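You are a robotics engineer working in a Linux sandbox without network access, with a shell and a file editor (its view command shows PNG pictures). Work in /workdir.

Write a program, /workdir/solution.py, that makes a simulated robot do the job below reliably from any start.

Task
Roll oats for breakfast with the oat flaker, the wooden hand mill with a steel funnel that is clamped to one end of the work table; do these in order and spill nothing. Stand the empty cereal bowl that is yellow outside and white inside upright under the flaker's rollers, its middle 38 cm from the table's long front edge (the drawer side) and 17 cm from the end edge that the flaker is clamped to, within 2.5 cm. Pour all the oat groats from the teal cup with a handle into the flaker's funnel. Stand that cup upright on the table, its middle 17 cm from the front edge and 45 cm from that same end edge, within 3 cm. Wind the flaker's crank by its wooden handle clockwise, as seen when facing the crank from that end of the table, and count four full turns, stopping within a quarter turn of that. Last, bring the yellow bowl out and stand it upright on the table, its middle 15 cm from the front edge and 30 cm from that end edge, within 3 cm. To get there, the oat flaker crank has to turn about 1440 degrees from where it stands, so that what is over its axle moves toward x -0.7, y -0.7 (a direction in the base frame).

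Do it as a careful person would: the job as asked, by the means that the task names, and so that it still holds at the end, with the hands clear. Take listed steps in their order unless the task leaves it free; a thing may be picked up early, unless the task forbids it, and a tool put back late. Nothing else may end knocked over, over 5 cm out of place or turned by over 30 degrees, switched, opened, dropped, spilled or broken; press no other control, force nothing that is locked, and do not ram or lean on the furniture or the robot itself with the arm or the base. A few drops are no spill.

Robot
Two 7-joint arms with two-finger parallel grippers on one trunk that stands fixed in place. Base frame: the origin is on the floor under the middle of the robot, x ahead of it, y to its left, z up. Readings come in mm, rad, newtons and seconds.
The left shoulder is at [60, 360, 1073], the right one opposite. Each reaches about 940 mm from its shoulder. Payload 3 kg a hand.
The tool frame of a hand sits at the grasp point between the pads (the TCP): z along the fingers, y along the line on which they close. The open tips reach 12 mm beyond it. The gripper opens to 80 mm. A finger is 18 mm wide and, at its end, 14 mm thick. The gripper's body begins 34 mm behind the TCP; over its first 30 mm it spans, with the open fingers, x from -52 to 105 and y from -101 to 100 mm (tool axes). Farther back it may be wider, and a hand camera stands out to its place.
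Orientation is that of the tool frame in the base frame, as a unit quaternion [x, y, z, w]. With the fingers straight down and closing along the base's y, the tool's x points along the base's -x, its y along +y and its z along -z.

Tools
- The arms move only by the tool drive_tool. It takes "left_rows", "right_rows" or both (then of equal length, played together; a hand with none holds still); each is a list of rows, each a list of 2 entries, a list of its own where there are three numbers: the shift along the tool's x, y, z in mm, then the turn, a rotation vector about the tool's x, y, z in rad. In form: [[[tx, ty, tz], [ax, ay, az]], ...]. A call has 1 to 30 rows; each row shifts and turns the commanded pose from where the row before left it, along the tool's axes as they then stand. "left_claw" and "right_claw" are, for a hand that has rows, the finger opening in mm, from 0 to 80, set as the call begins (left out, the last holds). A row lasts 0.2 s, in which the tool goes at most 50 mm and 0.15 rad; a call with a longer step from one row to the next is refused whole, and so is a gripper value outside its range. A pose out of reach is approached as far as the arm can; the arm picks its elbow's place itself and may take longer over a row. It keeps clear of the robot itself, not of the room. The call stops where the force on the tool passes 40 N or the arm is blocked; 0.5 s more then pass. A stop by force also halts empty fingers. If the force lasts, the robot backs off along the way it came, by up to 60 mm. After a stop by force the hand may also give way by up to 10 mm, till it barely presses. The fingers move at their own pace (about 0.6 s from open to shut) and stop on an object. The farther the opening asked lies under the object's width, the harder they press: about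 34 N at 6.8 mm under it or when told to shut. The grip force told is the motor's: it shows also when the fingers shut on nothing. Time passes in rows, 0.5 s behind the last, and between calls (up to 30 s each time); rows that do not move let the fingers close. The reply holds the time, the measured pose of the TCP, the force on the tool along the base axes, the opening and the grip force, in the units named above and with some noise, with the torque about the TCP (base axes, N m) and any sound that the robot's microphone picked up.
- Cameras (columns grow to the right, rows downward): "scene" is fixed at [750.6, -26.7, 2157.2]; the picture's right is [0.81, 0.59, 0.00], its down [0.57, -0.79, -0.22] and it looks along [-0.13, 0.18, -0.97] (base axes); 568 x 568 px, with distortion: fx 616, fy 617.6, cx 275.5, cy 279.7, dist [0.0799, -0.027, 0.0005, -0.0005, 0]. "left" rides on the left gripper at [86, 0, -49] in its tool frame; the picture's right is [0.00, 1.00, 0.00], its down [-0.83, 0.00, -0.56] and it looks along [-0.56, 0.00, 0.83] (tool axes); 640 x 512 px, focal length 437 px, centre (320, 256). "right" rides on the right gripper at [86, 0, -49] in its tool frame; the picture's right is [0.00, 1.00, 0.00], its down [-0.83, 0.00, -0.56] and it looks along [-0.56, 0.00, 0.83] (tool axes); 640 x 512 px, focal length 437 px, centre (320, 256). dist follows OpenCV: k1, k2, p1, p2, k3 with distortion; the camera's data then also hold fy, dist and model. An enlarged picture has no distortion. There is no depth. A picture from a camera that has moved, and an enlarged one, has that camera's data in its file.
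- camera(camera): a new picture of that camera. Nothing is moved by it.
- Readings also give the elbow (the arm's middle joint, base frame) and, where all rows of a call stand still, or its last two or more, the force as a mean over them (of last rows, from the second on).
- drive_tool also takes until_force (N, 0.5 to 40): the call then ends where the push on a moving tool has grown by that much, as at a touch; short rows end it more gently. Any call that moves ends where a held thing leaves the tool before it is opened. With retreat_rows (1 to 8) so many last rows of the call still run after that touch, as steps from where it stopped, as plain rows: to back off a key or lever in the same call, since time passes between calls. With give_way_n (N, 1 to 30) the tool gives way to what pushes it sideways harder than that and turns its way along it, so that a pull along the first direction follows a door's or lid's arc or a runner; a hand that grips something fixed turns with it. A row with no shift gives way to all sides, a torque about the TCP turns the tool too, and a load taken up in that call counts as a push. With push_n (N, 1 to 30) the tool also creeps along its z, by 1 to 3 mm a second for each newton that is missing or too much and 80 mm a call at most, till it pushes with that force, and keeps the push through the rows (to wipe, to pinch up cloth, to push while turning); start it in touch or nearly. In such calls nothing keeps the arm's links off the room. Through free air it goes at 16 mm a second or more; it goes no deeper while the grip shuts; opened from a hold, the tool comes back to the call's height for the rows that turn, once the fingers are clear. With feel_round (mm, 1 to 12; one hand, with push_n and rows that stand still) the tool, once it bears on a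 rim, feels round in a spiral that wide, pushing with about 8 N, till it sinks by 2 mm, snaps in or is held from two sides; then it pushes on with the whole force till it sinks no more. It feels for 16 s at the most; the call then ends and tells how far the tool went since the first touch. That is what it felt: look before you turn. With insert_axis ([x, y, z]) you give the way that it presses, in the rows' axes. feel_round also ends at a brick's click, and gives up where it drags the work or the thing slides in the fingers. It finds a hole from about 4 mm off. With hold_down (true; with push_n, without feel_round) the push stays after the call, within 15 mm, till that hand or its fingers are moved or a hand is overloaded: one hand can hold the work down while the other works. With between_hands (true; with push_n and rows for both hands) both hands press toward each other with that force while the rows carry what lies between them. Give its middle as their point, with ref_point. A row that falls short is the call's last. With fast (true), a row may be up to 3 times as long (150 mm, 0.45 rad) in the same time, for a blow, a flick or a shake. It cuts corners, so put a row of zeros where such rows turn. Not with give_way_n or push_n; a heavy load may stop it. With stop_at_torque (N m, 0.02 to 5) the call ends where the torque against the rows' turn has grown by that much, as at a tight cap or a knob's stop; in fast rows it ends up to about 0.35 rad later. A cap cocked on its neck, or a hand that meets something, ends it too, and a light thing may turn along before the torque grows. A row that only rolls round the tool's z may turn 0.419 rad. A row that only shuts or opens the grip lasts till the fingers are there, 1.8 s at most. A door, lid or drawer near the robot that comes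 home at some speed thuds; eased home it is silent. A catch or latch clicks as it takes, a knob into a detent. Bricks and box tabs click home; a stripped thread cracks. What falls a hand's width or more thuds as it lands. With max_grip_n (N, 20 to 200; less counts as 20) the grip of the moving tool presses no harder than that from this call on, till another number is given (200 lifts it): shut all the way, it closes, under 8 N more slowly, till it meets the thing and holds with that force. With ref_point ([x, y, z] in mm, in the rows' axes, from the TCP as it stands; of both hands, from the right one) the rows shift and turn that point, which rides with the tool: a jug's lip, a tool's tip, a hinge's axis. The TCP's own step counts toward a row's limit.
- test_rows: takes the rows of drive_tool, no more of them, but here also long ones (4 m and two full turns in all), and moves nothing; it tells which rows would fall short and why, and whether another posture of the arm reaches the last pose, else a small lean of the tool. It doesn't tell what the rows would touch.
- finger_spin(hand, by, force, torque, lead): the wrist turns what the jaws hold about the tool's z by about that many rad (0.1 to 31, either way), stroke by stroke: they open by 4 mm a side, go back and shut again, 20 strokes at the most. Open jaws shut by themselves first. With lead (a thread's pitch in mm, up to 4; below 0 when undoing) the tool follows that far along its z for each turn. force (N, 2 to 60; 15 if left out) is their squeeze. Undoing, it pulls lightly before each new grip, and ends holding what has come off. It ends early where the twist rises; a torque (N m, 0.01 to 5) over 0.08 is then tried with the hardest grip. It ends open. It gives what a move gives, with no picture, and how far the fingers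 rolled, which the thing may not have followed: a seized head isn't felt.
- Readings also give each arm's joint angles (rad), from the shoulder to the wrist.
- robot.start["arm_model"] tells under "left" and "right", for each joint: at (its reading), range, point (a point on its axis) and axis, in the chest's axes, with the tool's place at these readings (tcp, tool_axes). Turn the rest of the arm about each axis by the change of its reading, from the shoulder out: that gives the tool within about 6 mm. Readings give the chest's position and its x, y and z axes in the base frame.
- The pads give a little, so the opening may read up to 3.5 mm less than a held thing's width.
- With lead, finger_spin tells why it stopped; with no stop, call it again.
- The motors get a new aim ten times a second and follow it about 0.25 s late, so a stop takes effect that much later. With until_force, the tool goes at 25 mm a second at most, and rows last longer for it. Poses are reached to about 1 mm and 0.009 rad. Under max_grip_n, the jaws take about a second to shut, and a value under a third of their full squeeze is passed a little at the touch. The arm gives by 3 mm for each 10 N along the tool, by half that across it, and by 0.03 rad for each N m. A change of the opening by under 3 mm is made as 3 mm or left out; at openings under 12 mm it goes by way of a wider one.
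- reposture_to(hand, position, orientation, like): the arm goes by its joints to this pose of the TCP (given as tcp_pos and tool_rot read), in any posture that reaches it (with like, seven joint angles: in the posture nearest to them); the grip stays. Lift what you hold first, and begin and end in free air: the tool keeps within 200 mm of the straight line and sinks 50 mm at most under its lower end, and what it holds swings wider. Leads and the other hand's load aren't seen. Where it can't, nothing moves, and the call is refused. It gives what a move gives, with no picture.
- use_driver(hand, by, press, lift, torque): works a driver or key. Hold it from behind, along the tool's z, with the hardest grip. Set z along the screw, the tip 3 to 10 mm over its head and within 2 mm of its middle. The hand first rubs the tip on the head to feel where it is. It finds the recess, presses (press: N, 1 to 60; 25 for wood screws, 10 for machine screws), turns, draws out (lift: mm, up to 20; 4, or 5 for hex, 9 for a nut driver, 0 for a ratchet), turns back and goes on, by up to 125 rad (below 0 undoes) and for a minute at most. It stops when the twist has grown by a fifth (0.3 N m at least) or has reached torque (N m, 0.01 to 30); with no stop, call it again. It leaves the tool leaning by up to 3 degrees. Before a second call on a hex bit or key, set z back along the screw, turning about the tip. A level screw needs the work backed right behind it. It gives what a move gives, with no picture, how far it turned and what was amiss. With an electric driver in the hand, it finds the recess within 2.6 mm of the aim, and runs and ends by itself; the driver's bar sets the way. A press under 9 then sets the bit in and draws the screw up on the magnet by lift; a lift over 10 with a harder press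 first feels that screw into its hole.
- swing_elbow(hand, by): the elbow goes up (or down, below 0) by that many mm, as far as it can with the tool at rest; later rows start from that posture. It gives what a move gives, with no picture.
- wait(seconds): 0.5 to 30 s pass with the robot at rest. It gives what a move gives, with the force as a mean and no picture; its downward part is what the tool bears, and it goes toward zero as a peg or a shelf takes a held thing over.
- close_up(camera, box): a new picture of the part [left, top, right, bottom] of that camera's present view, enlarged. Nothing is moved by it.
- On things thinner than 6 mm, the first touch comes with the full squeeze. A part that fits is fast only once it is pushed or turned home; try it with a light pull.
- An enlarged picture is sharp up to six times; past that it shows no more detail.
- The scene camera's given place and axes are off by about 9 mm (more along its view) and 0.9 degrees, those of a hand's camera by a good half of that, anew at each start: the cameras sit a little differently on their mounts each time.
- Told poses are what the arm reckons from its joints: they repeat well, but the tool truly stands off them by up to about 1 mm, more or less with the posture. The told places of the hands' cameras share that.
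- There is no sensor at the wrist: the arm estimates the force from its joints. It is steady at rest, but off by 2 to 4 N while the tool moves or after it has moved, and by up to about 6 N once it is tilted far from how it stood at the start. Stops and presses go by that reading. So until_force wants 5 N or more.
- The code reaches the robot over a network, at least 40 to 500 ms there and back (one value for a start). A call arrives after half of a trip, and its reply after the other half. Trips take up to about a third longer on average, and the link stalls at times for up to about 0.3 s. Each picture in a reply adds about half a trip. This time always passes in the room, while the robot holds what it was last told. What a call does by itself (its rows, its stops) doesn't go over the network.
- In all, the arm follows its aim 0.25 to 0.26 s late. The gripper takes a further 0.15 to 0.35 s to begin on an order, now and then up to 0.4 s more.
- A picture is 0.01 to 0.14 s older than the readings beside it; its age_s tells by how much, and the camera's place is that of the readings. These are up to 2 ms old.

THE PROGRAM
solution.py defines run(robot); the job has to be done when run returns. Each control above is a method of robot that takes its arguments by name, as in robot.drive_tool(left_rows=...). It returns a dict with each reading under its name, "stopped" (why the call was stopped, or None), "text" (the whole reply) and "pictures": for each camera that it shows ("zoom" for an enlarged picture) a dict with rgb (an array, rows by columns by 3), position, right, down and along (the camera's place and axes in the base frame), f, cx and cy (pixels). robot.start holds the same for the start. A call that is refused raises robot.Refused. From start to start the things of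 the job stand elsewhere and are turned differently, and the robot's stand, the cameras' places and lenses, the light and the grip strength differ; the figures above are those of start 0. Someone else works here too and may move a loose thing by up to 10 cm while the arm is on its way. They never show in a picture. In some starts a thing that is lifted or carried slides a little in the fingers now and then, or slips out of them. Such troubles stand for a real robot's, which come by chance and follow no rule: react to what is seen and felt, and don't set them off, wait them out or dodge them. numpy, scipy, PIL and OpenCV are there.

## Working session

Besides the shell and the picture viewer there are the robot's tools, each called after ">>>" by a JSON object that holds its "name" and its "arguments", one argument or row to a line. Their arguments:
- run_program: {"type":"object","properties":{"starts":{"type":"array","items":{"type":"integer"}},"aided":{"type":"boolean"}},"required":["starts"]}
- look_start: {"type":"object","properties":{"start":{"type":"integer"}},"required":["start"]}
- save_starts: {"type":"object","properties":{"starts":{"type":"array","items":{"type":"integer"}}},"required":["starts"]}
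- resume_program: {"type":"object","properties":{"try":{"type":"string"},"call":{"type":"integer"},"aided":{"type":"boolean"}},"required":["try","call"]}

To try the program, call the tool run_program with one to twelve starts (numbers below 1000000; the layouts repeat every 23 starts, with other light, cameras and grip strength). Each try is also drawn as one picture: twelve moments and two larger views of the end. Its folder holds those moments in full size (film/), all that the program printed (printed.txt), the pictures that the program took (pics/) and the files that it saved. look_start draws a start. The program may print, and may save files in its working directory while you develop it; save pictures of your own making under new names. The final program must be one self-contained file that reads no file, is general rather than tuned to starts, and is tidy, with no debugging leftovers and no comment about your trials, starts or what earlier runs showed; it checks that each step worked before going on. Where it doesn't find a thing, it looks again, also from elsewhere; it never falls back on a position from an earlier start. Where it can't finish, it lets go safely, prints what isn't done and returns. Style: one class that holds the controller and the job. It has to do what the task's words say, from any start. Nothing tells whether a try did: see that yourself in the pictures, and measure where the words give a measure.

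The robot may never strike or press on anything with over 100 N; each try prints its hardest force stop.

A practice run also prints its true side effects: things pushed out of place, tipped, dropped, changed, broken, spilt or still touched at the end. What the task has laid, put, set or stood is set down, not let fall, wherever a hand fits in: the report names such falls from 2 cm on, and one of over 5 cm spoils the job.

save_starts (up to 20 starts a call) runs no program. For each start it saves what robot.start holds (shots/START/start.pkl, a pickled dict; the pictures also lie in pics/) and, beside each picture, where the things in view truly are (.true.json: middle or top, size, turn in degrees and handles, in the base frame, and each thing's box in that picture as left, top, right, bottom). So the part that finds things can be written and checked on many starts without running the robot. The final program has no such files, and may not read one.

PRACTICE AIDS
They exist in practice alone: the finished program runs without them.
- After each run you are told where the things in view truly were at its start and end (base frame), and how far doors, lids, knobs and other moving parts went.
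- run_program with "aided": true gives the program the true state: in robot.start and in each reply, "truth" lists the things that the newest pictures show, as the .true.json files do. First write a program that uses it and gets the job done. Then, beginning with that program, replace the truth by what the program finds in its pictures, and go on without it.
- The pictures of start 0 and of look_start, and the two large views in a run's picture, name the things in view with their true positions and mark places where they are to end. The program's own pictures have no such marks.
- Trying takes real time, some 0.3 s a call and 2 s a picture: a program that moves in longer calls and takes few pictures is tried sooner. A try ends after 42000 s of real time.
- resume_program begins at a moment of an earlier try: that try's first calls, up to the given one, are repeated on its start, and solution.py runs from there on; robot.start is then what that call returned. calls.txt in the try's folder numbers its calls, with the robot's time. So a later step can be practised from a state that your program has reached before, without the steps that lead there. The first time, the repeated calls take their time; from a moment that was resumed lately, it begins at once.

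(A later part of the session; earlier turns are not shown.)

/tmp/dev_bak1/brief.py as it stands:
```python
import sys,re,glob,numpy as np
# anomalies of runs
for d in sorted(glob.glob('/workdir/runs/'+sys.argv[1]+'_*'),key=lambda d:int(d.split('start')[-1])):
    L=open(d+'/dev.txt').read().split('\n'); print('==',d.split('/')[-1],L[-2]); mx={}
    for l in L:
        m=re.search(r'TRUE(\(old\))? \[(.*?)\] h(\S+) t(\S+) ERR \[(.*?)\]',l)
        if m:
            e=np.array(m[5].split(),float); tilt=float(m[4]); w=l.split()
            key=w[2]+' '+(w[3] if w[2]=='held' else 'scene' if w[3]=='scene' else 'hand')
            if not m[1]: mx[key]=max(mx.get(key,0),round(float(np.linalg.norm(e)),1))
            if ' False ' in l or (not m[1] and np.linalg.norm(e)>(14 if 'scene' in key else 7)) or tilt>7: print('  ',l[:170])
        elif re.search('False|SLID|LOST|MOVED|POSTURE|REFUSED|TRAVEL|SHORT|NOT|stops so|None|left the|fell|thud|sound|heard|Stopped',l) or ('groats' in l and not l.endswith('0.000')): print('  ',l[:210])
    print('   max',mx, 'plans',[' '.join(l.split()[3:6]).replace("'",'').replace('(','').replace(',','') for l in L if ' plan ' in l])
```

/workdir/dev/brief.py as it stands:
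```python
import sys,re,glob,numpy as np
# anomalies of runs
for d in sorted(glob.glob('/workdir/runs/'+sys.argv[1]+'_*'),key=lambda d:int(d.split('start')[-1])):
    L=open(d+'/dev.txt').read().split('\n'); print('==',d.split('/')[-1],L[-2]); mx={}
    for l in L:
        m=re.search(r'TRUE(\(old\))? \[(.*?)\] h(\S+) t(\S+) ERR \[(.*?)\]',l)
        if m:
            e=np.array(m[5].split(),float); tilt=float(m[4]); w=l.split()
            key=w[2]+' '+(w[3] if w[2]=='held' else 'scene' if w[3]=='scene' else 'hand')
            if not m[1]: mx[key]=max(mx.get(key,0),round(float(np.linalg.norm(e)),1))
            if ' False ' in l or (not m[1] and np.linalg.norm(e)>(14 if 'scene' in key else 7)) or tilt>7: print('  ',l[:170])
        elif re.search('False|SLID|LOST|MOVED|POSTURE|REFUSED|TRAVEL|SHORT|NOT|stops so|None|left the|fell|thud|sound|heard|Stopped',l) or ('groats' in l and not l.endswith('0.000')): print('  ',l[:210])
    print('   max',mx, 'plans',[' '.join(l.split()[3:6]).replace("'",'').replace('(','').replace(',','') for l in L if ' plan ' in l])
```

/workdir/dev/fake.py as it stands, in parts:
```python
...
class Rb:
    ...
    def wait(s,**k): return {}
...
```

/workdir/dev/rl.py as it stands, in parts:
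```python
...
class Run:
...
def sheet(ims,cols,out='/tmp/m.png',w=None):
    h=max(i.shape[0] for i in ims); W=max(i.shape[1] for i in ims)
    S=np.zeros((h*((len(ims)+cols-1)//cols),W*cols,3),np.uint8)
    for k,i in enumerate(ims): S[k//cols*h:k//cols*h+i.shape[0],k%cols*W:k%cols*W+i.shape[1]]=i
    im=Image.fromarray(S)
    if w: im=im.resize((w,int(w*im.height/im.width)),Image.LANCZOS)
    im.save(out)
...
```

>>> {"name": "run_program", "arguments": {
  "starts": [107,130,153,118,120,135,136,116,115,129,119,133],
  "aided": true
}}

```text
start 107: the program ran to its end; ended at 494 s after 236 calls; force stops 0; side effects: none; picture: runs/018_start107/film.png
truly, at the start (base frame, mm): cereal bowl middle [337.0, -57.0, 930.0], turned 31.0 degrees; work table top [1117.0, -509.0, 900.0], turned -45.0 degrees; groat scoop middle [589.0, -128.0, 935.0], turned -135.0 degrees; oat flaker hopper middle [502.0, 106.0, 1171.0], turned -135.0 degrees; oat flaker crank middle [404.0, 202.0, 1014.0], turned to 0.0 degrees (shut 0.0, open 360.0)
truly, at the end (base frame, mm): cereal bowl middle [544.0, 39.0, 930.0], turned -21.0 degrees; groat scoop middle [604.0, -329.0, 935.0], turned 132.0 degrees; oat flaker hopper middle [502.0, 106.0, 1171.0], turned -135.0 degrees; oat flaker crank middle [404.0, 202.0, 1014.0], turned to 1439.8 degrees (shut 0.0, open 360.0)
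truly, parts that move: oat flaker crank turns from 0 (shut) to 360 (open) degrees: 0 at the start, 0 to 1439.9 on the way, 1439.8 at the end; left work table drawer slides from 0 (shut) to 429 (open) mm: 0 at the start, 0 to 0 on the way, 0 at the end
Stopped: the right arm has no clear way back. Not done: winding the crank; bringing the bowl out.

start 130: the program ran to its end; ended at 274 s after 137 calls; force stops 0; side effects: groat cup tipped; spilled 5 ml or g; groat cup was dropped, not set down; something was spilt; picture: runs/018_start130/film.png
truly, at the start (base frame, mm): cereal bowl middle [337.0, -57.0, 930.0], turned 31.0 degrees; work table top [1117.0, -509.0, 900.0], turned -45.0 degrees; groat scoop middle [589.0, -128.0, 935.0], turned -135.0 degrees; oat flaker hopper middle [502.0, 106.0, 1171.0], turned -135.0 degrees; oat flaker crank middle [404.0, 202.0, 1014.0], turned to 0.0 degrees (shut 0.0, open 360.0)
truly, at the end (base frame, mm): cereal bowl middle [546.0, 43.0, 930.0], turned -19.0 degrees; work table top [1117.0, -509.0, 900.0], turned -45.0 degrees; groat scoop middle [551.0, -301.0, 925.0], turned 168.0 degrees; oat flaker hopper middle [502.0, 106.0, 1171.0], turned -135.0 degrees; oat flaker crank middle [404.0, 202.0, 1014.0], turned to 0.0 degrees (shut 0.0, open 360.0)
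truly, parts that move: oat flaker crank turns from 0 (shut) to 360 (open) degrees: 0 at the start, 0 to 0 on the way, 0 at the end; left work table drawer slides from 0 (shut) to 429 (open) mm: 0 at the start, 0 to 0 on the way, 0 at the end
Stopped: the cup could not be emptied into the funnel. Not done: pouring the groats into the funnel; standing the cup at its place; winding the crank; bringing the bowl out.

start 153: the program ran to its end; ended at 534 s after 281 calls; force stops 0; side effects: none; picture: runs/018_start153/film.png
truly, at the start (base frame, mm): cereal bowl middle [337.0, -57.0, 930.0], turned 31.0 degrees; work table top [1117.0, -509.0, 900.0], turned -45.0 degrees; groat scoop middle [589.0, -128.0, 935.0], turned -135.0 degrees; oat flaker hopper middle [502.0, 106.0, 1171.0], turned -135.0 degrees; oat flaker crank middle [404.0, 202.0, 1014.0], turned to 0.0 degrees (shut 0.0, open 360.0)
truly, at the end (base frame, mm): cereal bowl middle [476.0, -223.0, 930.0], turned -16.0 degrees; groat scoop middle [607.0, -307.0, 935.0], turned -125.0 degrees; oat flaker hopper middle [502.0, 106.0, 1171.0], turned -135.0 degrees; oat flaker crank middle [404.0, 202.0, 1014.0], turned to 1439.6 degrees (shut 0.0, open 360.0)
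truly, parts that move: oat flaker crank turns from 0 (shut) to 360 (open) degrees: 0 at the start, 0 to 1439.6 on the way, 1439.6 at the end; left work table drawer slides from 0 (shut) to 429 (open) mm: 0 at the start, 0 to 0 on the way, 0 at the end
Done: the oats are rolled, and the cup and the bowl stand at their places.

start 118: the program ran to its end; ended at 438 s after 231 calls; force stops 0; side effects: none; picture: runs/018_start118/film.png
truly, at the start (base frame, mm): cereal bowl middle [415.0, -46.0, 930.0], turned -126.0 degrees; work table top [1188.0, -509.0, 900.0], turned -45.0 degrees; groat scoop middle [473.0, -222.0, 935.0], turned -135.0 degrees; oat flaker hopper middle [573.0, 106.0, 1171.0], turned -135.0 degrees; oat flaker crank middle [475.0, 202.0, 1014.0], turned to 0.0 degrees (shut 0.0, open 360.0)
truly, at the end (base frame, mm): cereal bowl middle [551.0, -224.0, 930.0], turned -174.0 degrees; groat scoop middle [680.0, -318.0, 935.0], turned -145.0 degrees; oat flaker hopper middle [573.0, 106.0, 1171.0], turned -135.0 degrees; oat flaker crank middle [474.0, 201.0, 1014.0], turned to 1438.3 degrees (shut 0.0, open 360.0)
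truly, parts that move: oat flaker crank turns from 0 (shut) to 360 (open) degrees: 0 at the start, -0.5 to 1438.3 on the way, 1438.3 at the end; left work table drawer slides from 0 (shut) to 429 (open) mm: 0 at the start, 0 to 0 on the way, 0 at the end
Done: the oats are rolled, and the cup and the bowl stand at their places.

start 120: the program ran to its end; ended at 464 s after 230 calls; force stops 0; side effects: none; picture: runs/018_start120/film.png
truly, at the start (base frame, mm): cereal bowl middle [515.0, -126.0, 930.0], turned -24.0 degrees; work table top [1188.0, -509.0, 900.0], turned -45.0 degrees; groat scoop middle [685.0, -322.0, 935.0], turned -135.0 degrees; oat flaker hopper middle [573.0, 106.0, 1171.0], turned -135.0 degrees; oat flaker crank middle [475.0, 202.0, 1014.0], turned to 0.0 degrees (shut 0.0, open 360.0)
truly, at the end (base frame, mm): cereal bowl middle [551.0, -225.0, 930.0], turned -45.0 degrees; groat scoop middle [681.0, -308.0, 935.0], turned -129.0 degrees; oat flaker hopper middle [573.0, 106.0, 1171.0], turned -135.0 degrees; oat flaker crank middle [477.0, 204.0, 1014.0], turned to 1442.2 degrees (shut 0.0, open 360.0)
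truly, parts that move: oat flaker crank turns from 0 (shut) to 360 (open) degrees: 0 at the start, 0 to 1442.2 on the way, 1442.2 at the end; left work table drawer slides from 0 (shut) to 429 (open) mm: 0 at the start, 0 to 0 on the way, 0 at the end
Done: the oats are rolled, and the cup and the bowl stand at their places.

start 135: the program ran to its end; ended at 486 s after 253 calls; force stops 0; side effects: none; picture: runs/018_start135/film.png
truly, at the start (base frame, mm): cereal bowl middle [611.0, -58.0, 930.0], turned 139.0 degrees; work table top [1329.0, -367.0, 900.0], turned -45.0 degrees; groat scoop middle [835.0, -275.0, 935.0], turned -135.0 degrees; oat flaker hopper middle [714.0, 248.0, 1171.0], turned -135.0 degrees; oat flaker crank middle [616.0, 344.0, 1014.0], turned to 0.0 degrees (shut 0.0, open 360.0)
truly, at the end (base frame, mm): cereal bowl middle [693.0, -79.0, 930.0], turned 117.0 degrees; groat scoop middle [825.0, -181.0, 935.0], turned 153.0 degrees; oat flaker hopper middle [714.0, 248.0, 1171.0], turned -135.0 degrees; oat flaker crank middle [617.0, 344.0, 1014.0], turned to 1440.4 degrees (shut 0.0, open 360.0)
truly, parts that move: oat flaker crank turns from 0 (shut) to 360 (open) degrees: 0 at the start, 0 to 1440.4 on the way, 1440.4 at the end; left work table drawer slides from 0 (shut) to 429 (open) mm: 0 at the start, 0 to 0 on the way, 0 at the end
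Done: the oats are rolled, and the cup and the bowl stand at their places.

start 136: the program ran to its end; ended at 502 s after 230 calls; force stops 0; side effects: none; picture: runs/018_start136/film.png
truly, at the start (base frame, mm): cereal bowl middle [532.0, -44.0, 930.0], turned 128.0 degrees; work table top [1259.0, -438.0, 900.0], turned -45.0 degrees; groat scoop middle [811.0, -285.0, 935.0], turned -135.0 degrees; oat flaker hopper middle [643.0, 177.0, 1171.0], turned -135.0 degrees; oat flaker crank middle [546.0, 273.0, 1014.0], turned to 0.0 degrees (shut 0.0, open 360.0)
truly, at the end (base frame, mm): cereal bowl middle [622.0, -156.0, 930.0], turned 99.0 degrees; work table top [1259.0, -438.0, 900.0], turned -45.0 degrees; groat scoop middle [751.0, -237.0, 935.0], turned -124.0 degrees; oat flaker hopper middle [643.0, 177.0, 1171.0], turned -135.0 degrees; oat flaker crank middle [547.0, 274.0, 1014.0], turned to 1442.0 degrees (shut 0.0, open 360.0)
truly, parts that move: oat flaker crank turns from 0 (shut) to 360 (open) degrees: 0 at the start, 0 to 1442 on the way, 1442 at the end; left work table drawer slides from 0 (shut) to 429 (open) mm: 0 at the start, 0 to 0 on the way, 0 at the end
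Done: the oats are rolled, and the cup and the bowl stand at their places.

start 116: the program ran to its end; ended at 460 s after 232 calls; force stops 0; side effects: none; picture: runs/018_start116/film.png
truly, at the start (base frame, mm): cereal bowl middle [422.0, -84.0, 930.0], turned 42.0 degrees; work table top [1188.0, -438.0, 900.0], turned -45.0 degrees; groat scoop middle [521.0, -164.0, 935.0], turned -135.0 degrees; oat flaker hopper middle [573.0, 177.0, 1171.0], turned -135.0 degrees; oat flaker crank middle [475.0, 273.0, 1014.0], turned to 0.0 degrees (shut 0.0, open 360.0)
truly, at the end (base frame, mm): cereal bowl middle [549.0, -155.0, 930.0], turned 48.0 degrees; groat scoop middle [676.0, -237.0, 935.0], turned -109.0 degrees; oat flaker hopper middle [573.0, 177.0, 1171.0], turned -135.0 degrees; oat flaker crank middle [476.0, 274.0, 1014.0], turned to 1441.3 degrees (shut 0.0, open 360.0)
truly, parts that move: oat flaker crank turns from 0 (shut) to 360 (open) degrees: 0 at the start, 0 to 1441.3 on the way, 1441.3 at the end; left work table drawer slides from 0 (shut) to 429 (open) mm: 0 at the start, 0 to 0 on the way, 0 at the end
Done: the oats are rolled, and the cup and the bowl stand at their places.

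start 115: the program ran to its end; ended at 510 s after 258 calls; force stops 0; side effects: none; picture: runs/018_start115/film.png
truly, at the start (base frame, mm): cereal bowl middle [597.0, 35.0, 930.0], turned 152.0 degrees; work table top [1365.0, -332.0, 900.0], turned -45.0 degrees; groat scoop middle [715.0, -176.0, 935.0], turned -135.0 degrees; oat flaker hopper middle [750.0, 283.0, 1171.0], turned -135.0 degrees; oat flaker crank middle [652.0, 379.0, 1014.0], turned to 0.0 degrees (shut 0.0, open 360.0)
truly, at the end (base frame, mm): cereal bowl middle [727.0, -49.0, 930.0], turned 161.0 degrees; groat scoop middle [857.0, -150.0, 935.0], turned 135.0 degrees; oat flaker hopper middle [750.0, 283.0, 1171.0], turned -135.0 degrees; oat flaker crank middle [653.0, 380.0, 1014.0], turned to 1441.8 degrees (shut 0.0, open 360.0)
truly, parts that move: oat flaker crank turns from 0 (shut) to 360 (open) degrees: 0 at the start, 0 to 1441.8 on the way, 1441.8 at the end; left work table drawer slides from 0 (shut) to 429 (open) mm: 0 at the start, 0 to 0 on the way, 0 at the end
Done: the oats are rolled, and the cup and the bowl stand at their places.

start 129: the program ran to its end; ended at 577 s after 259 calls; force stops 0; side effects: none; picture: runs/018_start129/film.png
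truly, at the start (base frame, mm): cereal bowl middle [655.0, 109.0, 930.0], turned 153.0 degrees; work table top [1329.0, -297.0, 900.0], turned -45.0 degrees; groat scoop middle [794.0, 17.0, 935.0], turned -135.0 degrees; oat flaker hopper middle [714.0, 318.0, 1171.0], turned -135.0 degrees; oat flaker crank middle [616.0, 414.0, 1014.0], turned to 0.0 degrees (shut 0.0, open 360.0)
truly, at the end (base frame, mm): cereal bowl middle [697.0, -13.0, 930.0], turned 146.0 degrees; work table top [1329.0, -297.0, 900.0], turned -45.0 degrees; groat scoop middle [822.0, -111.0, 935.0], turned 154.0 degrees; oat flaker hopper middle [714.0, 318.0, 1171.0], turned -135.0 degrees; oat flaker crank middle [616.0, 414.0, 1014.0], turned to 1439.1 degrees (shut 0.0, open 360.0)
truly, parts that move: oat flaker crank turns from 0 (shut) to 360 (open) degrees: 0 at the start, 0 to 1439.1 on the way, 1439.1 at the end; left work table drawer slides from 0 (shut) to 429 (open) mm: 0 at the start, 0 to 0 on the way, 0 at the end
Done: the oats are rolled, and the cup and the bowl stand at their places.

start 119: the program ran to its end; ended at 520 s after 275 calls; force stops 0; side effects: none; picture: runs/018_start119/film.png
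truly, at the start (base frame, mm): cereal bowl middle [680.0, -88.0, 930.0], turned 132.0 degrees; work table top [1400.0, -509.0, 900.0], turned -45.0 degrees; groat scoop middle [845.0, -359.0, 935.0], turned -135.0 degrees; oat flaker hopper middle [785.0, 106.0, 1171.0], turned -135.0 degrees; oat flaker crank middle [687.0, 202.0, 1014.0], turned to 0.0 degrees (shut 0.0, open 360.0)
truly, at the end (base frame, mm): cereal bowl middle [763.0, -226.0, 930.0], turned 105.0 degrees; work table top [1400.0, -509.0, 900.0], turned -45.0 degrees; groat scoop middle [901.0, -318.0, 935.0], turned 176.0 degrees; oat flaker hopper middle [785.0, 106.0, 1171.0], turned -135.0 degrees; oat flaker crank middle [686.0, 201.0, 1014.0], turned to 1438.7 degrees (shut 0.0, open 360.0)
truly, parts that move: oat flaker crank turns from 0 (shut) to 360 (open) degrees: 0 at the start, 0 to 1438.7 on the way, 1438.7 at the end; left work table drawer slides from 0 (shut) to 429 (open) mm: 0 at the start, 0 to 0 on the way, 0 at the end
Done: the oats are rolled, and the cup and the bowl stand at their places.

start 133: the program ran to its end; ended at 520 s after 271 calls; force stops 0; side effects: none; picture: runs/018_start133/film.png
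truly, at the start (base frame, mm): cereal bowl middle [548.0, -8.0, 930.0], turned -59.0 degrees; work table top [1329.0, -368.0, 900.0], turned -45.0 degrees; groat scoop middle [716.0, -260.0, 935.0], turned -135.0 degrees; oat flaker hopper middle [714.0, 247.0, 1171.0], turned -135.0 degrees; oat flaker crank middle [616.0, 344.0, 1014.0], turned to 0.0 degrees (shut 0.0, open 360.0)
truly, at the end (base frame, mm): cereal bowl middle [697.0, -83.0, 930.0], turned -90.0 degrees; groat scoop middle [823.0, -183.0, 935.0], turned 135.0 degrees; oat flaker hopper middle [714.0, 247.0, 1171.0], turned -135.0 degrees; oat flaker crank middle [616.0, 343.0, 1014.0], turned to 1439.7 degrees (shut 0.0, open 360.0)
truly, parts that move: oat flaker crank turns from 0 (shut) to 360 (open) degrees: 0 at the start, 0 to 1439.7 on the way, 1439.7 at the end; left work table drawer slides from 0 (shut) to 429 (open) mm: 0 at the start, 0 to 0 on the way, 0 at the end
Done: the oats are rolled, and the cup and the bowl stand at their places.
```

```bash
cd /workdir; python dev/brief.py 018 | cut -c1-330
```

```text
== 018_start107 #236 t494 end 1598s real
      #100 reposture_to REFUSED it found no way there; nothing moved
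   #100 t222 POSTURE right [0.46, -0.33, 0.53, 2.26, -1.26, 2.07, -2.03] [0.85, -0.18, 0.77, 2.53, -1.9, 2.1, -2.73] [0.46, -0.33, 0.53, 2.26, -1.26, 2.07, -2.03]
   #100 t222 TRAVEL right False 0.70 wind
   #231 t474 MOVE SHORT withdraw right [31.9 31.  37.3] [-0.3, -5.3, -7.1] w 49.7
   #231 t474 TRAVEL right False 2.15 rest
   #231 t474 TRAVEL right False 2.15 rest
   #232 t480 MOVE SHORT rest right [ -0.6   0.3 -54.4] [1.2, -3.3, -12.6] w 50.4
   #232 t480 TRAVEL right False 2.15 rest
   #232 t480 TRAVEL right False 2.15 rest
   max {'sight scene': 4.9, 'sight hand': 6.4, 'held bowl': 4.3, 'held cup': 4.5} plans ['transfer right 1.48', 'pour left 5.47', 'transfer right 2.84', 'pour left 2.99', 'wind right 8.85', 'wind right 9.64']
== 018_start115 #258 t507 end 1616s real
   #32 t53 held bowl carried w5.8 (158.9,384.0,33.9 h-30 t0.2)  TRUE [160.2 383.7  54. ] h-8 t9 ERR [-0.5  1.2  9. ]
   #35 t60 release z6.2 SLID
   max {'sight scene': 5.7, 'sight hand': 4.8, 'held bowl': 9.1, 'held cup': 4.6} plans ['transfer right 1.41', 'pour left 10.98', 'transfer right 2.57', 'pour left 4.19', 'wind left 2.56', 'transfer right 1.78']
== 018_start116 #232 t457 end 1458s real
   max {'sight scene': 5.7, 'sight hand': 4.5, 'held bowl': 3.0, 'held cup': 3.9} plans ['transfer right 1.92', 'pour right 3.04', 'wind left 4.28', 'transfer right 0.87']
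== 018_start118 #231 t435 end 1420s real
   #57 t88 held cup slide w67.0 (99.1,355.6,328.8 h77 t0.2)  TRUE [103.6 375.3 364. ] h77 t8 ERR [ 1.   4.  -1.4]
   #66 t118 held cup carried w66.6 (448.2,160.3,34.8 h80 t0.2)  TRUE [453.6 179.4  71. ] h80 t12 ERR [-0.7  5.2 -2.5]
   #70 t126 sight right cup True 1.00 (449.1,157.7,0.0 h82 t0.0)  TRUE [455.7 175.8  35. ] h80 t0 ERR [-2.9  6.3 -1.3]
   max {'sight scene': 7.3, 'sight hand': 7.1, 'held bowl': 5.8, 'held cup': 5.8} plans ['transfer right 2.97', 'pour right 3.2', 'wind left 4.8', 'transfer right 1.47']
== 018_start119 #275 t517 end 1647s real
   max {'sight scene': 4.8, 'sight hand': 3.9, 'held bowl': 4.3, 'held cup': 2.7} plans ['transfer right 0.88', 'pour right 6.2', 'transfer right 3.14', 'pour left 4.57', 'transfer right 0.24', 'wind left 2.5', 'transfer right 1.12']
== 018_start120 #230 t461 end 1493s real
   max {'sight scene': 8.6, 'sight hand': 4.8, 'held bowl': 5.4, 'held cup': 4.0} plans ['transfer right 0.63', 'pour right 4.13', 'wind left 4.85', 'transfer right 1.29']
== 018_start129 #259 t573 end 1831s real
   #248 t557 held bowl carried w2.9 (300.2,150.3,34.6 h-0 t0.3)  TRUE [302.3 153.9  57. ] h11 t1 ERR [-1.3 -2.8  6.8]
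   #251 t564 release z8.3 SLID
   max {'sight scene': 3.0, 'sight hand': 4.5, 'held bowl': 7.5, 'held cup': 4.5} plans ['transfer right 1.26', 'pour left 5.72', 'transfer right 2.43', 'pour left 2.62', 'wind left 2.57', 'transfer right 1.51']
== 018_start130 #137 t274 end 841s real
   #29 t41 held bowl lifted w4.0 (81.3,165.6,34.1 h0 t0.6)  TRUE [ 78.1 161.7  59. ] h-98 t5 ERR [3.  5.2 5.5]
   #31 t45 held bowl carried w4.0 (158.9,383.6,34.4 h-60 t0.3)  TRUE [153.1 385.2  60. ] h-159 t4 ERR [ 5.8 -0.2  4.7]
      #93 t168.1 drive_tool stopped in row 5 (right hand): the held thing left the tool; the commanded pose is now the measured one
   #93 t168 MOVE SHORT bring_up right [ 168.2 -180.9 -200.3] [0.1, 0.1, 0.5] w 17.1
   #94 t183 LOST cup (304.1,189.5,93.6 h126 t110.1)
   #98 t188 sight scene cup True 0.58 (394.5,147.0,0.0 h-178 t0.0)  TRUE [402.7 146.9  25. ] h33 t85 ERR [-31.5   0.9  10.5]
   #102 t200 sight right cup False 0.50 (416.5,142.0,0.0 h-178 t0.0)  TRUE [402.7 146.9  25. ] h33 t85 ERR [-9.5 -4.  10.5]
   #106 t206 sight scene cup True 0.58 (394.5,147.0,0.0 h-178 t0.0)  TRUE [402.7 146.9  25. ] h33 t85 ERR [-31.5   0.9  10.5]
   #110 t217 sight right cup False 0.49 (416.5,142.0,0.0 h-178 t0.0)  TRUE [402.7 146.9  25. ] h33 t85 ERR [-9.5 -4.  10.5]
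   #114 t222 sight scene cup True 0.58 (394.5,147.0,0.0 h-178 t0.0)  TRUE [402.7 146.9  25. ] h33 t85 ERR [-31.5   0.9  10.5]
   #118 t234 sight right cup False 0.49 (416.5,142.0,0.0 h-178 t0.0)  TRUE [402.7 146.9  25. ] h33 t85 ERR [-9.5 -4.  10.5]
   #122 t239 sight scene cup True 0.59 (394.5,147.0,0.0 h-178 t0.0)  TRUE [402.7 146.9  25. ] h33 t85 ERR [-31.5   0.9  10.5]
   #126 t251 sight right cup False 0.48 (416.5,142.0,0.0 h-178 t0.0)  TRUE [402.7 146.9  25. ] h33 t85 ERR [-9.5 -4.  10.5]
   #130 t257 sight scene cup True 0.58 (394.5,147.0,0.0 h-178 t0.0)  TRUE [402.7 146.9  25. ] h33 t85 ERR [-31.5   0.9  10.5]
   #134 t268 sight right cup False 0.49 (416.5,142.0,0.0 h-178 t0.0)  TRUE [402.7 146.9  25. ] h33 t85 ERR [-9.5 -4.  10.5]
   max {'sight scene': 33.2, 'sight hand': 14.7, 'held bowl': 8.1, 'held cup': 3.5} plans ['transfer right 1.44', 'transfer right 2.21', 'pour left 5.03', 'transfer right 2.68', 'pour right 2.61', 'pour right 6.06', 'pour right 6.06', 'pour right 6.06', 'pour right 6.06', 'pour right 6.06']
== 018_start133 #271 t517 end 1727s real
      #70 t133.9 drive_tool stopped in row 4 (left hand): the held thing left the tool; the commanded pose is now the measured one
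   #70 t134 MOVE SHORT lift left [-0.3 -0.1 -0.2] [-3.6, -1.3, -0.6] w 36.0
   #71 t134 held cup lifted w36.0 (299.1,198.5,34.8 h63 t0.1)  TRUE [308.7 207.   35. ] h55 t0 ERR [ 0.8 16.8 33.9]
   #72 t144 LOST cup (294.7,191.2,92.6 h48 t110.0)
   #105 t216 held cup carried w66.6 (440.9,169.7,33.1 h0 t0.5)  TRUE [460. 173.  72.] h0 t8 ERR [ 4.6  2.4 -4.8]
   max {'sight scene': 7.1, 'sight hand': 5.4, 'held bowl': 2.0, 'held cup': 37.8} plans ['transfer right 0.73', 'pour left 11.22', 'transfer right 5.66', 'pour left 5.36', 'pour left 2.95', 'wind left 2.53', 'transfer right 1.09']
== 018_start135 #253 t484 end 1575s real
   max {'sight scene': 8.1, 'sight hand': 4.8, 'held bowl': 6.4, 'held cup': 5.1} plans ['transfer right 0.67', 'pour right 11.14', 'transfer right 5.75', 'pour left 5.39', 'wind left 2.53', 'transfer right 1.21']
== 018_start136 #230 t498 end 1550s real
   max {'sight scene': 5.9, 'sight hand': 5.6, 'held bowl': 3.9, 'held cup': 4.9} plans ['transfer right 0.7', 'pour right 3.44', 'wind left 2.77', 'transfer right 0.8']
== 018_start153 #281 t532 end 1744s real
   #71 t136 held cup lifted w68.1 (294.7,194.3,35.0 h88 t0.0)  TRUE [299.5 207.7  50. ] h87 t0 ERR [-5.2 11.  19.7]
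   #72 t136 slide 7.0 SLID
   #73 t136 held cup slide w68.1 (294.7,194.3,35.0 h88 t0.0)  TRUE [299.5 207.7  50. ] h87 t0 ERR [-5.2 11.  19.7]
   #75 t152 held cup carried w68.1 (300.4,195.3,35.3 h90 t0.1)  TRUE [305.1 209.1  50. ] h89 t0 ERR [-5.9 10.5 20. ]
   #78 t156 release z20.1 SLID
      #124 reposture_to REFUSED it found no way there; nothing moved
   #124 t250 POSTURE right [1.34, -0.87, 0.12, 1.32, -0.54, 3.02, -0.04] [0.61, -0.45, 0.35, 2.02, -1.27, 2.02, -2.0] [1.34, -0.87, 0.12, 1.32, -0.54, 3.02, -0.04]
   #124 t250 TRAVEL right False 2.42 wind
   max {'sight scene': 6.3, 'sight hand': 5.1, 'held bowl': 5.9, 'held cup': 23.3} plans ['transfer right 1.52', 'pour left 5.02', 'transfer right 2.7', 'pour right 2.63', 'pour right 2.6', 'wind right 9.36', 'wind left 9.95', 'transfer right 1.36']
```

```bash
cd /workdir; cut -c1-210 runs/018_start130/dev.txt | grep -v "sight scene bowl" | sed -n 25,140p
```

```text
#50 t74 lower w2.8
   #51 t77.3 drive_tool stopped in row 14 (right hand): the force on the tool changed by as much as was asked; the commanded pose now lies on the row's line, as far along as the tool got
#51 t77 move short lower right [-0.3  0.2 20.8] [2.5, 0.3, -2.4] w 2.8
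#51 t77 release z1.0 
#54 t81 sight right bowl True 0.96 (156.4,383.9,0.0 h-60 t0.0)  TRUE [155.9 386.6  30. ] h-154 t0 ERR [ 0.4 -1.3  0.3]
#57 t85 sight scene cup True 0.99 (306.0,273.0,0.0 h92 t0.0)  TRUE [307.2 296.1  35. ] h90 t0 ERR [-2.1  2.   0.5]
#58 t85 sight scene cup True 0.98 (306.0,273.0,0.0 h92 t0.0)  TRUE [307.2 296.1  35. ] h90 t0 ERR [-2.1  2.   0.5]
#58 t85 plan pour ('left', 5.03, '(448.3,160.2,0.0 h80 t0.0)') 11s
#58 t85 plan transfer ('right', 2.68, '(300.0,195.0,0.0 h90 t0.0)') 2s
#63 t121 sight right cup True 0.89 (307.0,273.0,0.0 h92 t0.0)  TRUE [307.2 296.1  35. ] h90 t0 ERR [-1.1  2.   0.5]
#65 t123 sight right cup True 0.93 (307.0,273.5,0.0 h90 t0.0)  TRUE [307.2 296.1  35. ] h90 t0 ERR [-0.3  2.5  0.5]
#67 t128 grasp right cup True 66.7 25.1 [2.8, 0.1, -2.3]
#69 t129 held cup lifted w66.7 (306.4,273.6,35.5 h90 t0.1)  TRUE [306.5 295.3  70. ] h90 t0 ERR [-0.2  3.3  1. ]
#71 t131 held cup carried w66.7 (300.5,195.0,34.9 h90 t0.1)  TRUE [300.9 217.6  70. ] h90 t0 ERR [-0.3  2.5  0.4]
#71 t131 lower w66.7
   #72 t134.7 drive_tool stopped in row 15 (right hand): the force on the tool changed by as much as was asked; the commanded pose now lies on the row's line, as far along as the tool got
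#72 t135 move short lower right [ 0.6  0.7 19.8] [-0.6, -2.1, -0.8] w 66.7
#72 t135 release z-0.2 
#75 t138 sight right cup True 0.80 (300.2,195.2,0.0 h92 t0.0)  TRUE [300.2 218.3  35. ] h90 t0 ERR [-0.7  2.   0.5]
#79 t144 sight scene cup True 0.83 (299.5,195.0,0.0 h92 t0.0)  TRUE [300.2 218.3  35. ] h90 t0 ERR [-1.4  1.7  0.5]
#79 t144 plan pour ('right', 2.61, '(451.7,160.2,0.0 h100 t0.0)') 5s
#83 t156 sight right cup True 0.99 (300.2,195.2,0.0 h94 t0.0)  TRUE [300.2 218.3  35. ] h90 t0 ERR [-1.6  1.9  0.5]
#85 t158 sight right cup True 0.97 (299.2,195.7,0.0 h92 t0.0)  TRUE [300.2 218.3  35. ] h90 t0 ERR [-1.7  2.5  0.5]
#87 t162 grasp right cup True 68.2 25.3 [1.7, 0.9, 0.7]
#90 t164 held cup lifted w67.3 (298.8,196.5,34.6 h92 t0.1)  TRUE [298.8 219.7  72. ] h92 t2 ERR [-0.8  1.7 -1.8]
#91 t164 slide 2.2 
#92 t164 held cup slide w67.3 (298.8,196.5,34.6 h92 t0.1)  TRUE [298.8 219.7  72. ] h92 t2 ERR [-0.8  1.7 -1.8]
   #93 t168.1 drive_tool stopped in row 5 (right hand): the held thing left the tool; the commanded pose is now the measured one
#93 t168 MOVE SHORT bring_up right [ 168.2 -180.9 -200.3] [0.1, 0.1, 0.5] w 17.1
#94 t183 LOST cup (304.1,189.5,93.6 h126 t110.1)
#98 t188 sight scene cup True 0.58 (394.5,147.0,0.0 h-178 t0.0)  TRUE [402.7 146.9  25. ] h33 t85 ERR [-31.5   0.9  10.5]
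#98 t188 plan pour ('right', 6.06, '(455.0,161.3,0.0 h120 t0.0)') 5s
#102 t200 sight right cup False 0.50 (416.5,142.0,0.0 h-178 t0.0)  TRUE [402.7 146.9  25. ] h33 t85 ERR [-9.5 -4.  10.5]
#106 t206 sight scene cup True 0.58 (394.5,147.0,0.0 h-178 t0.0)  TRUE [402.7 146.9  25. ] h33 t85 ERR [-31.5   0.9  10.5]
#106 t206 plan pour ('right', 6.06, '(455.0,161.3,0.0 h120 t0.0)') 5s
#110 t217 sight right cup False 0.49 (416.5,142.0,0.0 h-178 t0.0)  TRUE [402.7 146.9  25. ] h33 t85 ERR [-9.5 -4.  10.5]
#114 t222 sight scene cup True 0.58 (394.5,147.0,0.0 h-178 t0.0)  TRUE [402.7 146.9  25. ] h33 t85 ERR [-31.5   0.9  10.5]
#114 t222 plan pour ('right', 6.06, '(455.0,161.3,0.0 h120 t0.0)') 5s
#118 t234 sight right cup False 0.49 (416.5,142.0,0.0 h-178 t0.0)  TRUE [402.7 146.9  25. ] h33 t85 ERR [-9.5 -4.  10.5]
#122 t239 sight scene cup True 0.59 (394.5,147.0,0.0 h-178 t0.0)  TRUE [402.7 146.9  25. ] h33 t85 ERR [-31.5   0.9  10.5]
#122 t239 plan pour ('right', 6.06, '(455.0,161.3,0.0 h120 t0.0)') 5s
#126 t251 sight right cup False 0.48 (416.5,142.0,0.0 h-178 t0.0)  TRUE [402.7 146.9  25. ] h33 t85 ERR [-9.5 -4.  10.5]
#130 t257 sight scene cup True 0.58 (394.5,147.0,0.0 h-178 t0.0)  TRUE [402.7 146.9  25. ] h33 t85 ERR [-31.5   0.9  10.5]
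#130 t257 plan pour ('right', 6.06, '(455.0,161.3,0.0 h120 t0.0)') 5s
#134 t268 sight right cup False 0.49 (416.5,142.0,0.0 h-178 t0.0)  TRUE [402.7 146.9  25. ] h33 t85 ERR [-9.5 -4.  10.5]
#137 t274 end 841s real
```

```bash
cd /workdir; cat > dev/off18.py <<'E'
exec(open('/workdir/dev/rl.py').read())
R=Run('018_start130')
for n,name,k,rep in R.log:
    if 83<=n<=96 and 'right_width' in rep: print(n,name,len(k.get('right_rows',[])),k.get('right_claw'),rep['time_s'],rep['right_width'],rep['right_grasp_force'],rep['right_tcp_pos'],rep['right_wrist_force'],rep['right_torque'],rep['stopped'])
ims=[]
for i,s in enumerate(R.snaps):
    if 83<=s['n']<=98:
        print(i,s['n'],s['name'],s['by'][:3], {k:v for k,v in s['truth']['groat scoop'].items() if k in('centre','yaw','tilt')})
        if s['name']=='right': ims.append(np.array(Image.open(s['file']).convert('RGB')))
sheet(ims,3,w=1800)
E
python dev/off18.py; grep -h "grasp .* cup\|slide" runs/01[358]_*/dev.txt | grep -v held | awk '{printf "%s ", $0; if ($3=="grasp") printf "\n"}' | cut -c1-120 | head -5;  for d in runs/01[358]_*; do echo $d $(grep -h "grasp .* cup\| slide [0-9]" $d/dev.txt | awk '{if($3=="grasp") printf "| %s w%s F%s ",$4,$7,$8; else printf "s%s ",$4}'); done
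```

```text
84 drive_tool 5 None 157.6 79.7 0.1 [509.8, -241.3, 973.2] [0.7, -1.1, 0.3] [0.27, -0.25, 0.27] None
86 drive_tool 5 None 160.4 79.7 0.1 [512.6, -199.3, 958.5] [0.9, 1.2, 0.2] [0.14, -0.21, 0.02] None
87 drive_tool 4 0 162.3 68.2 25.3 [512.5, -199.3, 958.5] [1.7, 0.9, 0.7] [0.12, -0.05, 0.24] None
89 drive_tool 4 None 163.8 67.3 23.1 [512.6, -198.5, 993.1] [1.5, -0.3, -2.7] [0.36, -0.12, 0.11] None
93 drive_tool 24 None 168.1 17.1 0.0 [513.0, -188.1, 1086.2] [0.1, 0.1, 0.5] [0.24, -0.09, 0.16] stopped in row 5 (right hand): the held thing left the tool; the commanded pose is now the measured one
94 drive_tool 7 None 182.7 0.0 19.1 [512.6, -200.1, 994.1] [2.0, 1.2, -2.0] [0.5, -0.18, 0.22] None
95 drive_tool 6 None 184.5 0.0 19.0 [497.7, -292.6, 1028.5] [-0.8, 0.3, 0.9] [0.12, -0.07, -0.07] None
96 reposture_to 0 None 186.2 0.0 19.7 [470.8, -326.8, 1211.4] [-1.1, 0.6, -1.4] [0.27, -0.14, 0.09] None
31 83 right ['take', 'pour', 'run'] {'centre': [529.0, -178.0, 935.0], 'yaw': -135.0, 'tilt': 0}
32 85 right ['take', 'pour', 'run'] {'centre': [529.0, -178.0, 935.0], 'yaw': -135.0, 'tilt': 0}
33 88 right ['rim_steps', 'pour', 'run'] {'centre': [529.0, -178.0, 935.0], 'yaw': -135.0, 'tilt': 0}
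34 90 scene ['peek', 'lift', 'pour'] {'centre': [529.0, -176.0, 972.0], 'yaw': -133.0, 'tilt': 2}
35 91 right ['rim_steps', 'slide', 'slide'] {'centre': [529.0, -176.0, 972.0], 'yaw': -133.0, 'tilt': 2}
36 92 scene ['peek', 'slide', 'sits_well'] {'centre': [529.0, -176.0, 972.0], 'yaw': -133.0, 'tilt': 2}
37 98 scene ['glances', 'locate', 'stand'] {'centre': [551.0, -301.0, 925.0], 'yaw': 168.0, 'tilt': 85}
#58 t110 grasp right cup True 67.3 45.1 [0.9, 2.0, 3.6] 
#78 t151 grasp left cup True 67.3 45.0 [-4.1, 1.3, -0.8] 
#82 t154 slide 10.0 SLID #104 t200 grasp left cup True 67.7 45.4 [-3.3, 0.3, -1.5] 
#108 t202 slide 8.5 SLID #124 t242 grasp left cup True 67.7 45.3 [-2.8, 1.0, -0.4] 
#128 t244 slide 0.5  #132 t252 slide 0.2  #48 t88 grasp right cup True 67.8 34.8 [3.4, 0.4, 1.4] 
runs/013_start23 | right w67.3 F45.1 | left w67.3 F45.0 s10.0 | left w67.7 F45.4 s8.5 | left w67.7 F45.3 s0.5 s0.2
runs/013_start24 | right w67.8 F34.8 s0.2 s0.5
runs/013_start25 | right w67.5 F28.9 s0.2 s0.5
runs/013_start26 | right w67.8 F23.2 s0.0 s0.2
runs/013_start27 | right w66.5 F22.8 | left w67.6 F22.8 s0.5 s0.2 | right w66.5 F23.0
runs/013_start28 | right w67.9 F26.5 s0.2 s0.8
runs/013_start29 | right w67.7 F27.8 s0.2 s0.2
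runs/013_start30 | right w67.9 F43.8 s0.0 s0.2
runs/013_start31 | right w67.6 F22.4 s0.2 s0.5
runs/013_start32 | right w67.9 F24.9 s0.5 s0.2
runs/013_start33 | right w68.2 F43.4 | left w67.6 F43.2 s0.2 s0.0 | right w66.8 F43.3
runs/013_start34 | right w66.7 F32.5 | right w67.6 F31.4 s0.5 s0.2
runs/015_start46 | right w67.3 F44.0 | left w67.6 F44.3 s0.2 s0.5
runs/015_start47 | right w68.0 F23.0 s0.2 s0.2
runs/015_start48 | right w67.8 F42.2 s0.5 s0.5
runs/015_start49 | right w67.8 F35.4 s0.2 s0.5
runs/015_start50 | right w66.6 F41.2 | left w67.3 F40.7 s0.2 s0.5 | right w66.6 F41.2
runs/015_start55 | right w68.0 F22.9 s0.2 s0.2
runs/015_start57 | right w66.6 F28.2 | right w67.7 F28.2 s0.2 s0.0
runs/015_start60 | right w66.2 F44.3 | left w67.3 F43.8 s0.5 s0.2
runs/015_start64 | right w66.2 F24.7 | left w70.6 F25.1 s0.5 s0.5
runs/015_start68 | right w66.5 F21.4 | right w67.6 F20.9 s0.2 s0.2
runs/015_start69 | right w67.2 F36.7 | left w67.5 F37.4 s0.5 s0.0 | right w67.2 F37.3
runs/015_start72 | right w67.6 F40.3 s0.2 s0.2
runs/018_start107 | right w66.9 F33.5 | left w67.6 F34.0 s0.5 s0.8
runs/018_start115 | right w67.0 F31.4 | left w67.6 F30.9 s0.2 s0.8
runs/018_start116 | right w68.3 F39.3 s0.0 s1.0
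runs/018_start118 | right w67.7 F20.1 s0.8 s1.2
runs/018_start119 | right w66.2 F21.4 | left w67.7 F22.1 s0.2 s0.2 | right w66.2 F22.5
runs/018_start120 | right w68.2 F37.7 s0.0 s0.2
runs/018_start129 | right w66.4 F44.2 | left w67.5 F43.9 s0.2 s0.2
runs/018_start130 | right w66.7 F25.1 | right w68.2 F25.3 s2.2
runs/018_start133 | right w66.6 F23.8 | left w70.6 F23.8 | left w67.7 F23.9 s0.2 s3.5
runs/018_start135 | right w66.5 F23.8 | left w70.7 F24.5 s0.0 s0.0
runs/018_start136 | right w67.5 F38.6 s0.2 s0.2
runs/018_start153 | right w66.4 F36.8 | right w67.6 F36.8 s7.0 | right w67.6 F37.3 s0.5 s1.0
```

View /tmp/m.png

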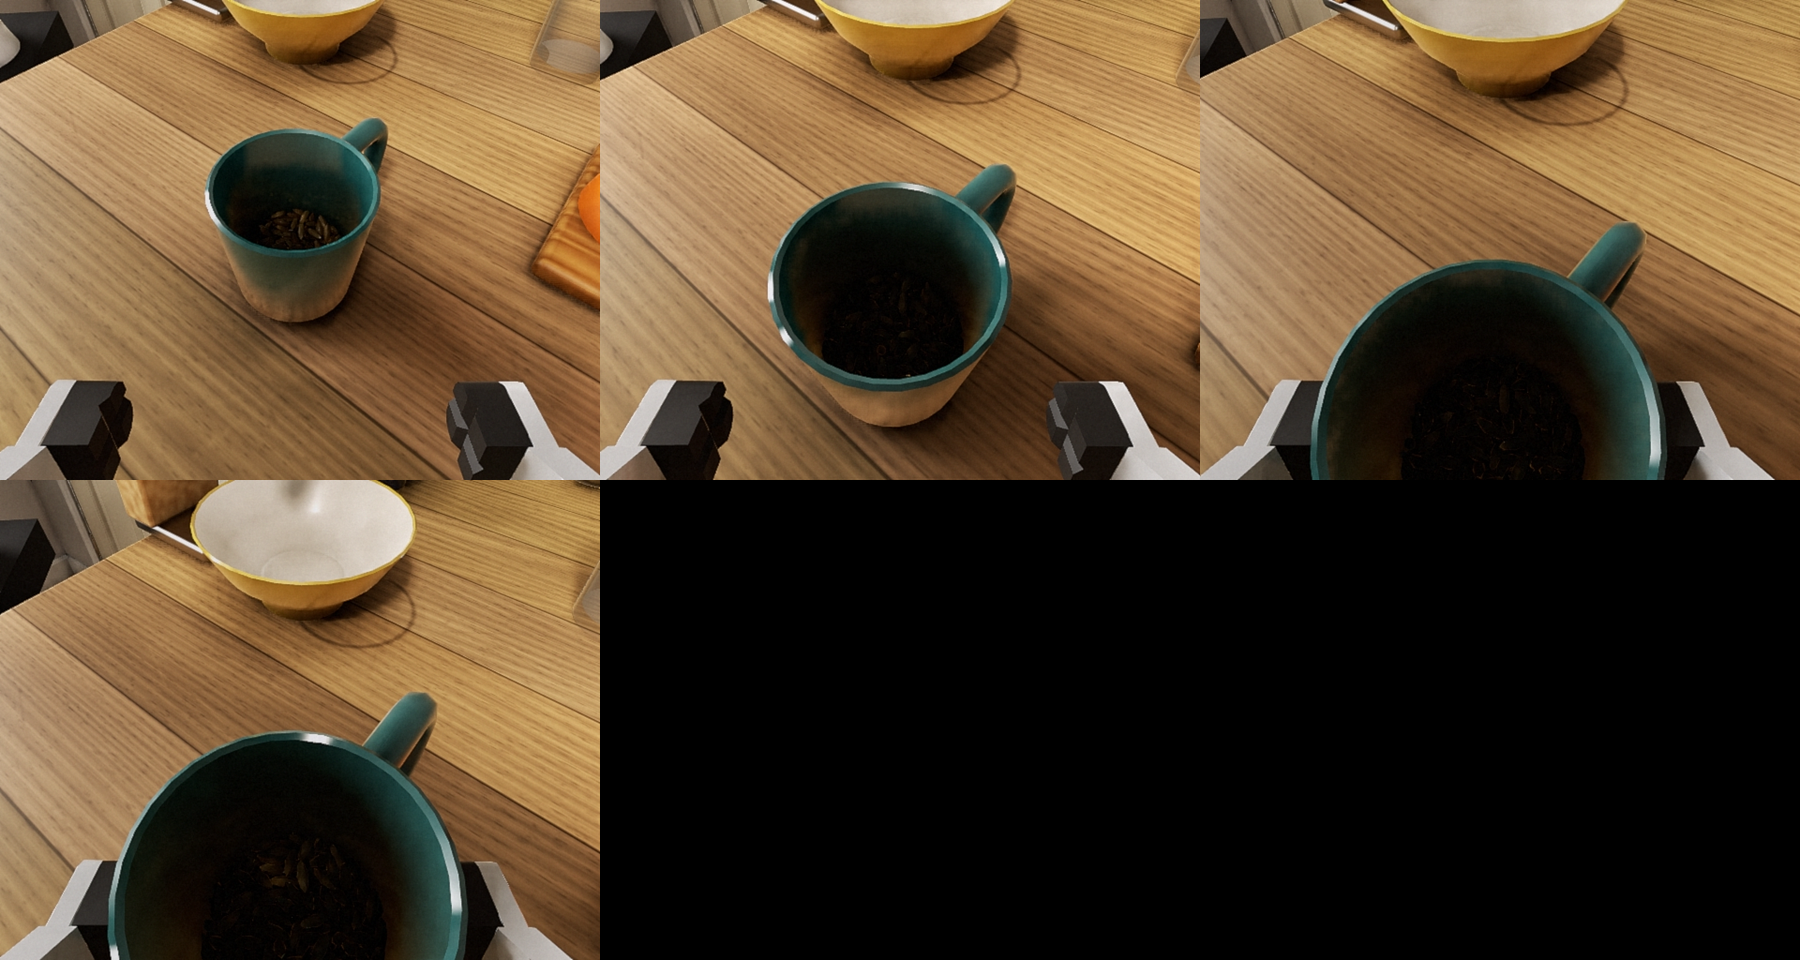

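```bash
cd /workdir; cat > solution.py <<'E'
def run(robot):
    for i in range(10):
        r = robot.wait(seconds=0.7)
        c = robot.camera(camera="scene")
        t = [x for x in c["truth"] if x["name"] == "groat scoop"]
        print(r["time_s"], r["right_width"], r["right_grasp_force"], [(x["centre"], x["yaw"], x["tilt"]) for x in t])
E
sed -n 84,94p runs/018_start130/calls.txt
```

```text
84 157.6 s drive_tool
85 157.8 s camera
86 160.4 s drive_tool
87 162.3 s drive_tool
88 162.4 s camera
89 163.8 s drive_tool
90 163.9 s camera
91 166.3 s camera
92 166.4 s camera
93 168.1 s drive_tool
94 182.7 s drive_tool
```

>>> {"name": "resume_program", "arguments": {
  "try": "018_start130",
  "call": 89,
  "aided": true
}}

```text
start 130: the program ran to its end; ended at 178 s after 20 calls; force stops 0; side effects: groat cup is still touched; picture: runs/019_start130/film.png
truly, at the start (base frame, mm): cereal bowl middle [337.0, -57.0, 930.0], turned 31.0 degrees; work table top [1117.0, -509.0, 900.0], turned -45.0 degrees; groat scoop middle [589.0, -128.0, 935.0], turned -135.0 degrees; oat flaker hopper middle [502.0, 106.0, 1171.0], turned -135.0 degrees; oat flaker crank middle [404.0, 202.0, 1014.0], turned to 0.0 degrees (shut 0.0, open 360.0)
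truly, at the end (base frame, mm): cereal bowl middle [546.0, 43.0, 930.0], turned -19.0 degrees; work table top [1117.0, -509.0, 900.0], turned -45.0 degrees; groat scoop middle [529.0, -176.0, 971.0], turned -133.0 degrees; oat flaker hopper middle [502.0, 106.0, 1171.0], turned -135.0 degrees; oat flaker crank middle [404.0, 202.0, 1014.0], turned to 0.0 degrees (shut 0.0, open 360.0); orange half middle [714.0, -191.0, 932.0], turned -135.0 degrees; left work table drawer middle [618.0, -231.0, 759.0], slid to 0.0 (shut 0.0, open 429.0); orange half middle [771.0, -247.0, 932.0], turned -135.0 degrees; cutting board middle [771.0, -247.0, 907.0], turned -45.0 degrees; juice glass middle [764.0, -14.0, 945.0], turned -135.0 degrees; orange half middle [827.0, -304.0, 932.0], turned -135.0 degrees; porridge bowl middle [647.0, 216.0, 931.0], turned -58.0 degrees
truly, parts that move: oat flaker crank turns from 0 (shut) to 360 (open) degrees: 0 at the start, 0 to 0 on the way, 0 at the end; left work table drawer slides from 0 (shut) to 429 (open) mm: 0 at the start, 0 to 0 on the way, 0 at the end
165.1 67.3 23.4 [([529.0, -176.0, 972.0], -133.0, 2)]
166.6 67.3 22.9 [([529.0, -176.0, 972.0], -133.0, 2)]
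168.1 67.3 22.8 [([529.0, -176.0, 972.0], -133.0, 2)]
169.5 67.3 23.0 [([529.0, -176.0, 972.0], -133.0, 2)]
170.9 67.3 23.3 [([529.0, -176.0, 972.0], -133.0, 2)]
172.4 67.3 23.5 [([529.0, -176.0, 972.0], -133.0, 2)]
173.9 67.3 23.4 [([529.0, -176.0, 971.0], -133.0, 2)]
175.3 67.3 23.3 [([529.0, -176.0, 971.0], -133.0, 2)]
176.8 67.3 23.0 [([529.0, -176.0, 971.0], -133.0, 2)]
178.2 67.3 23.7 [([529.0, -176.0, 971.0], -133.0, 2)]
```

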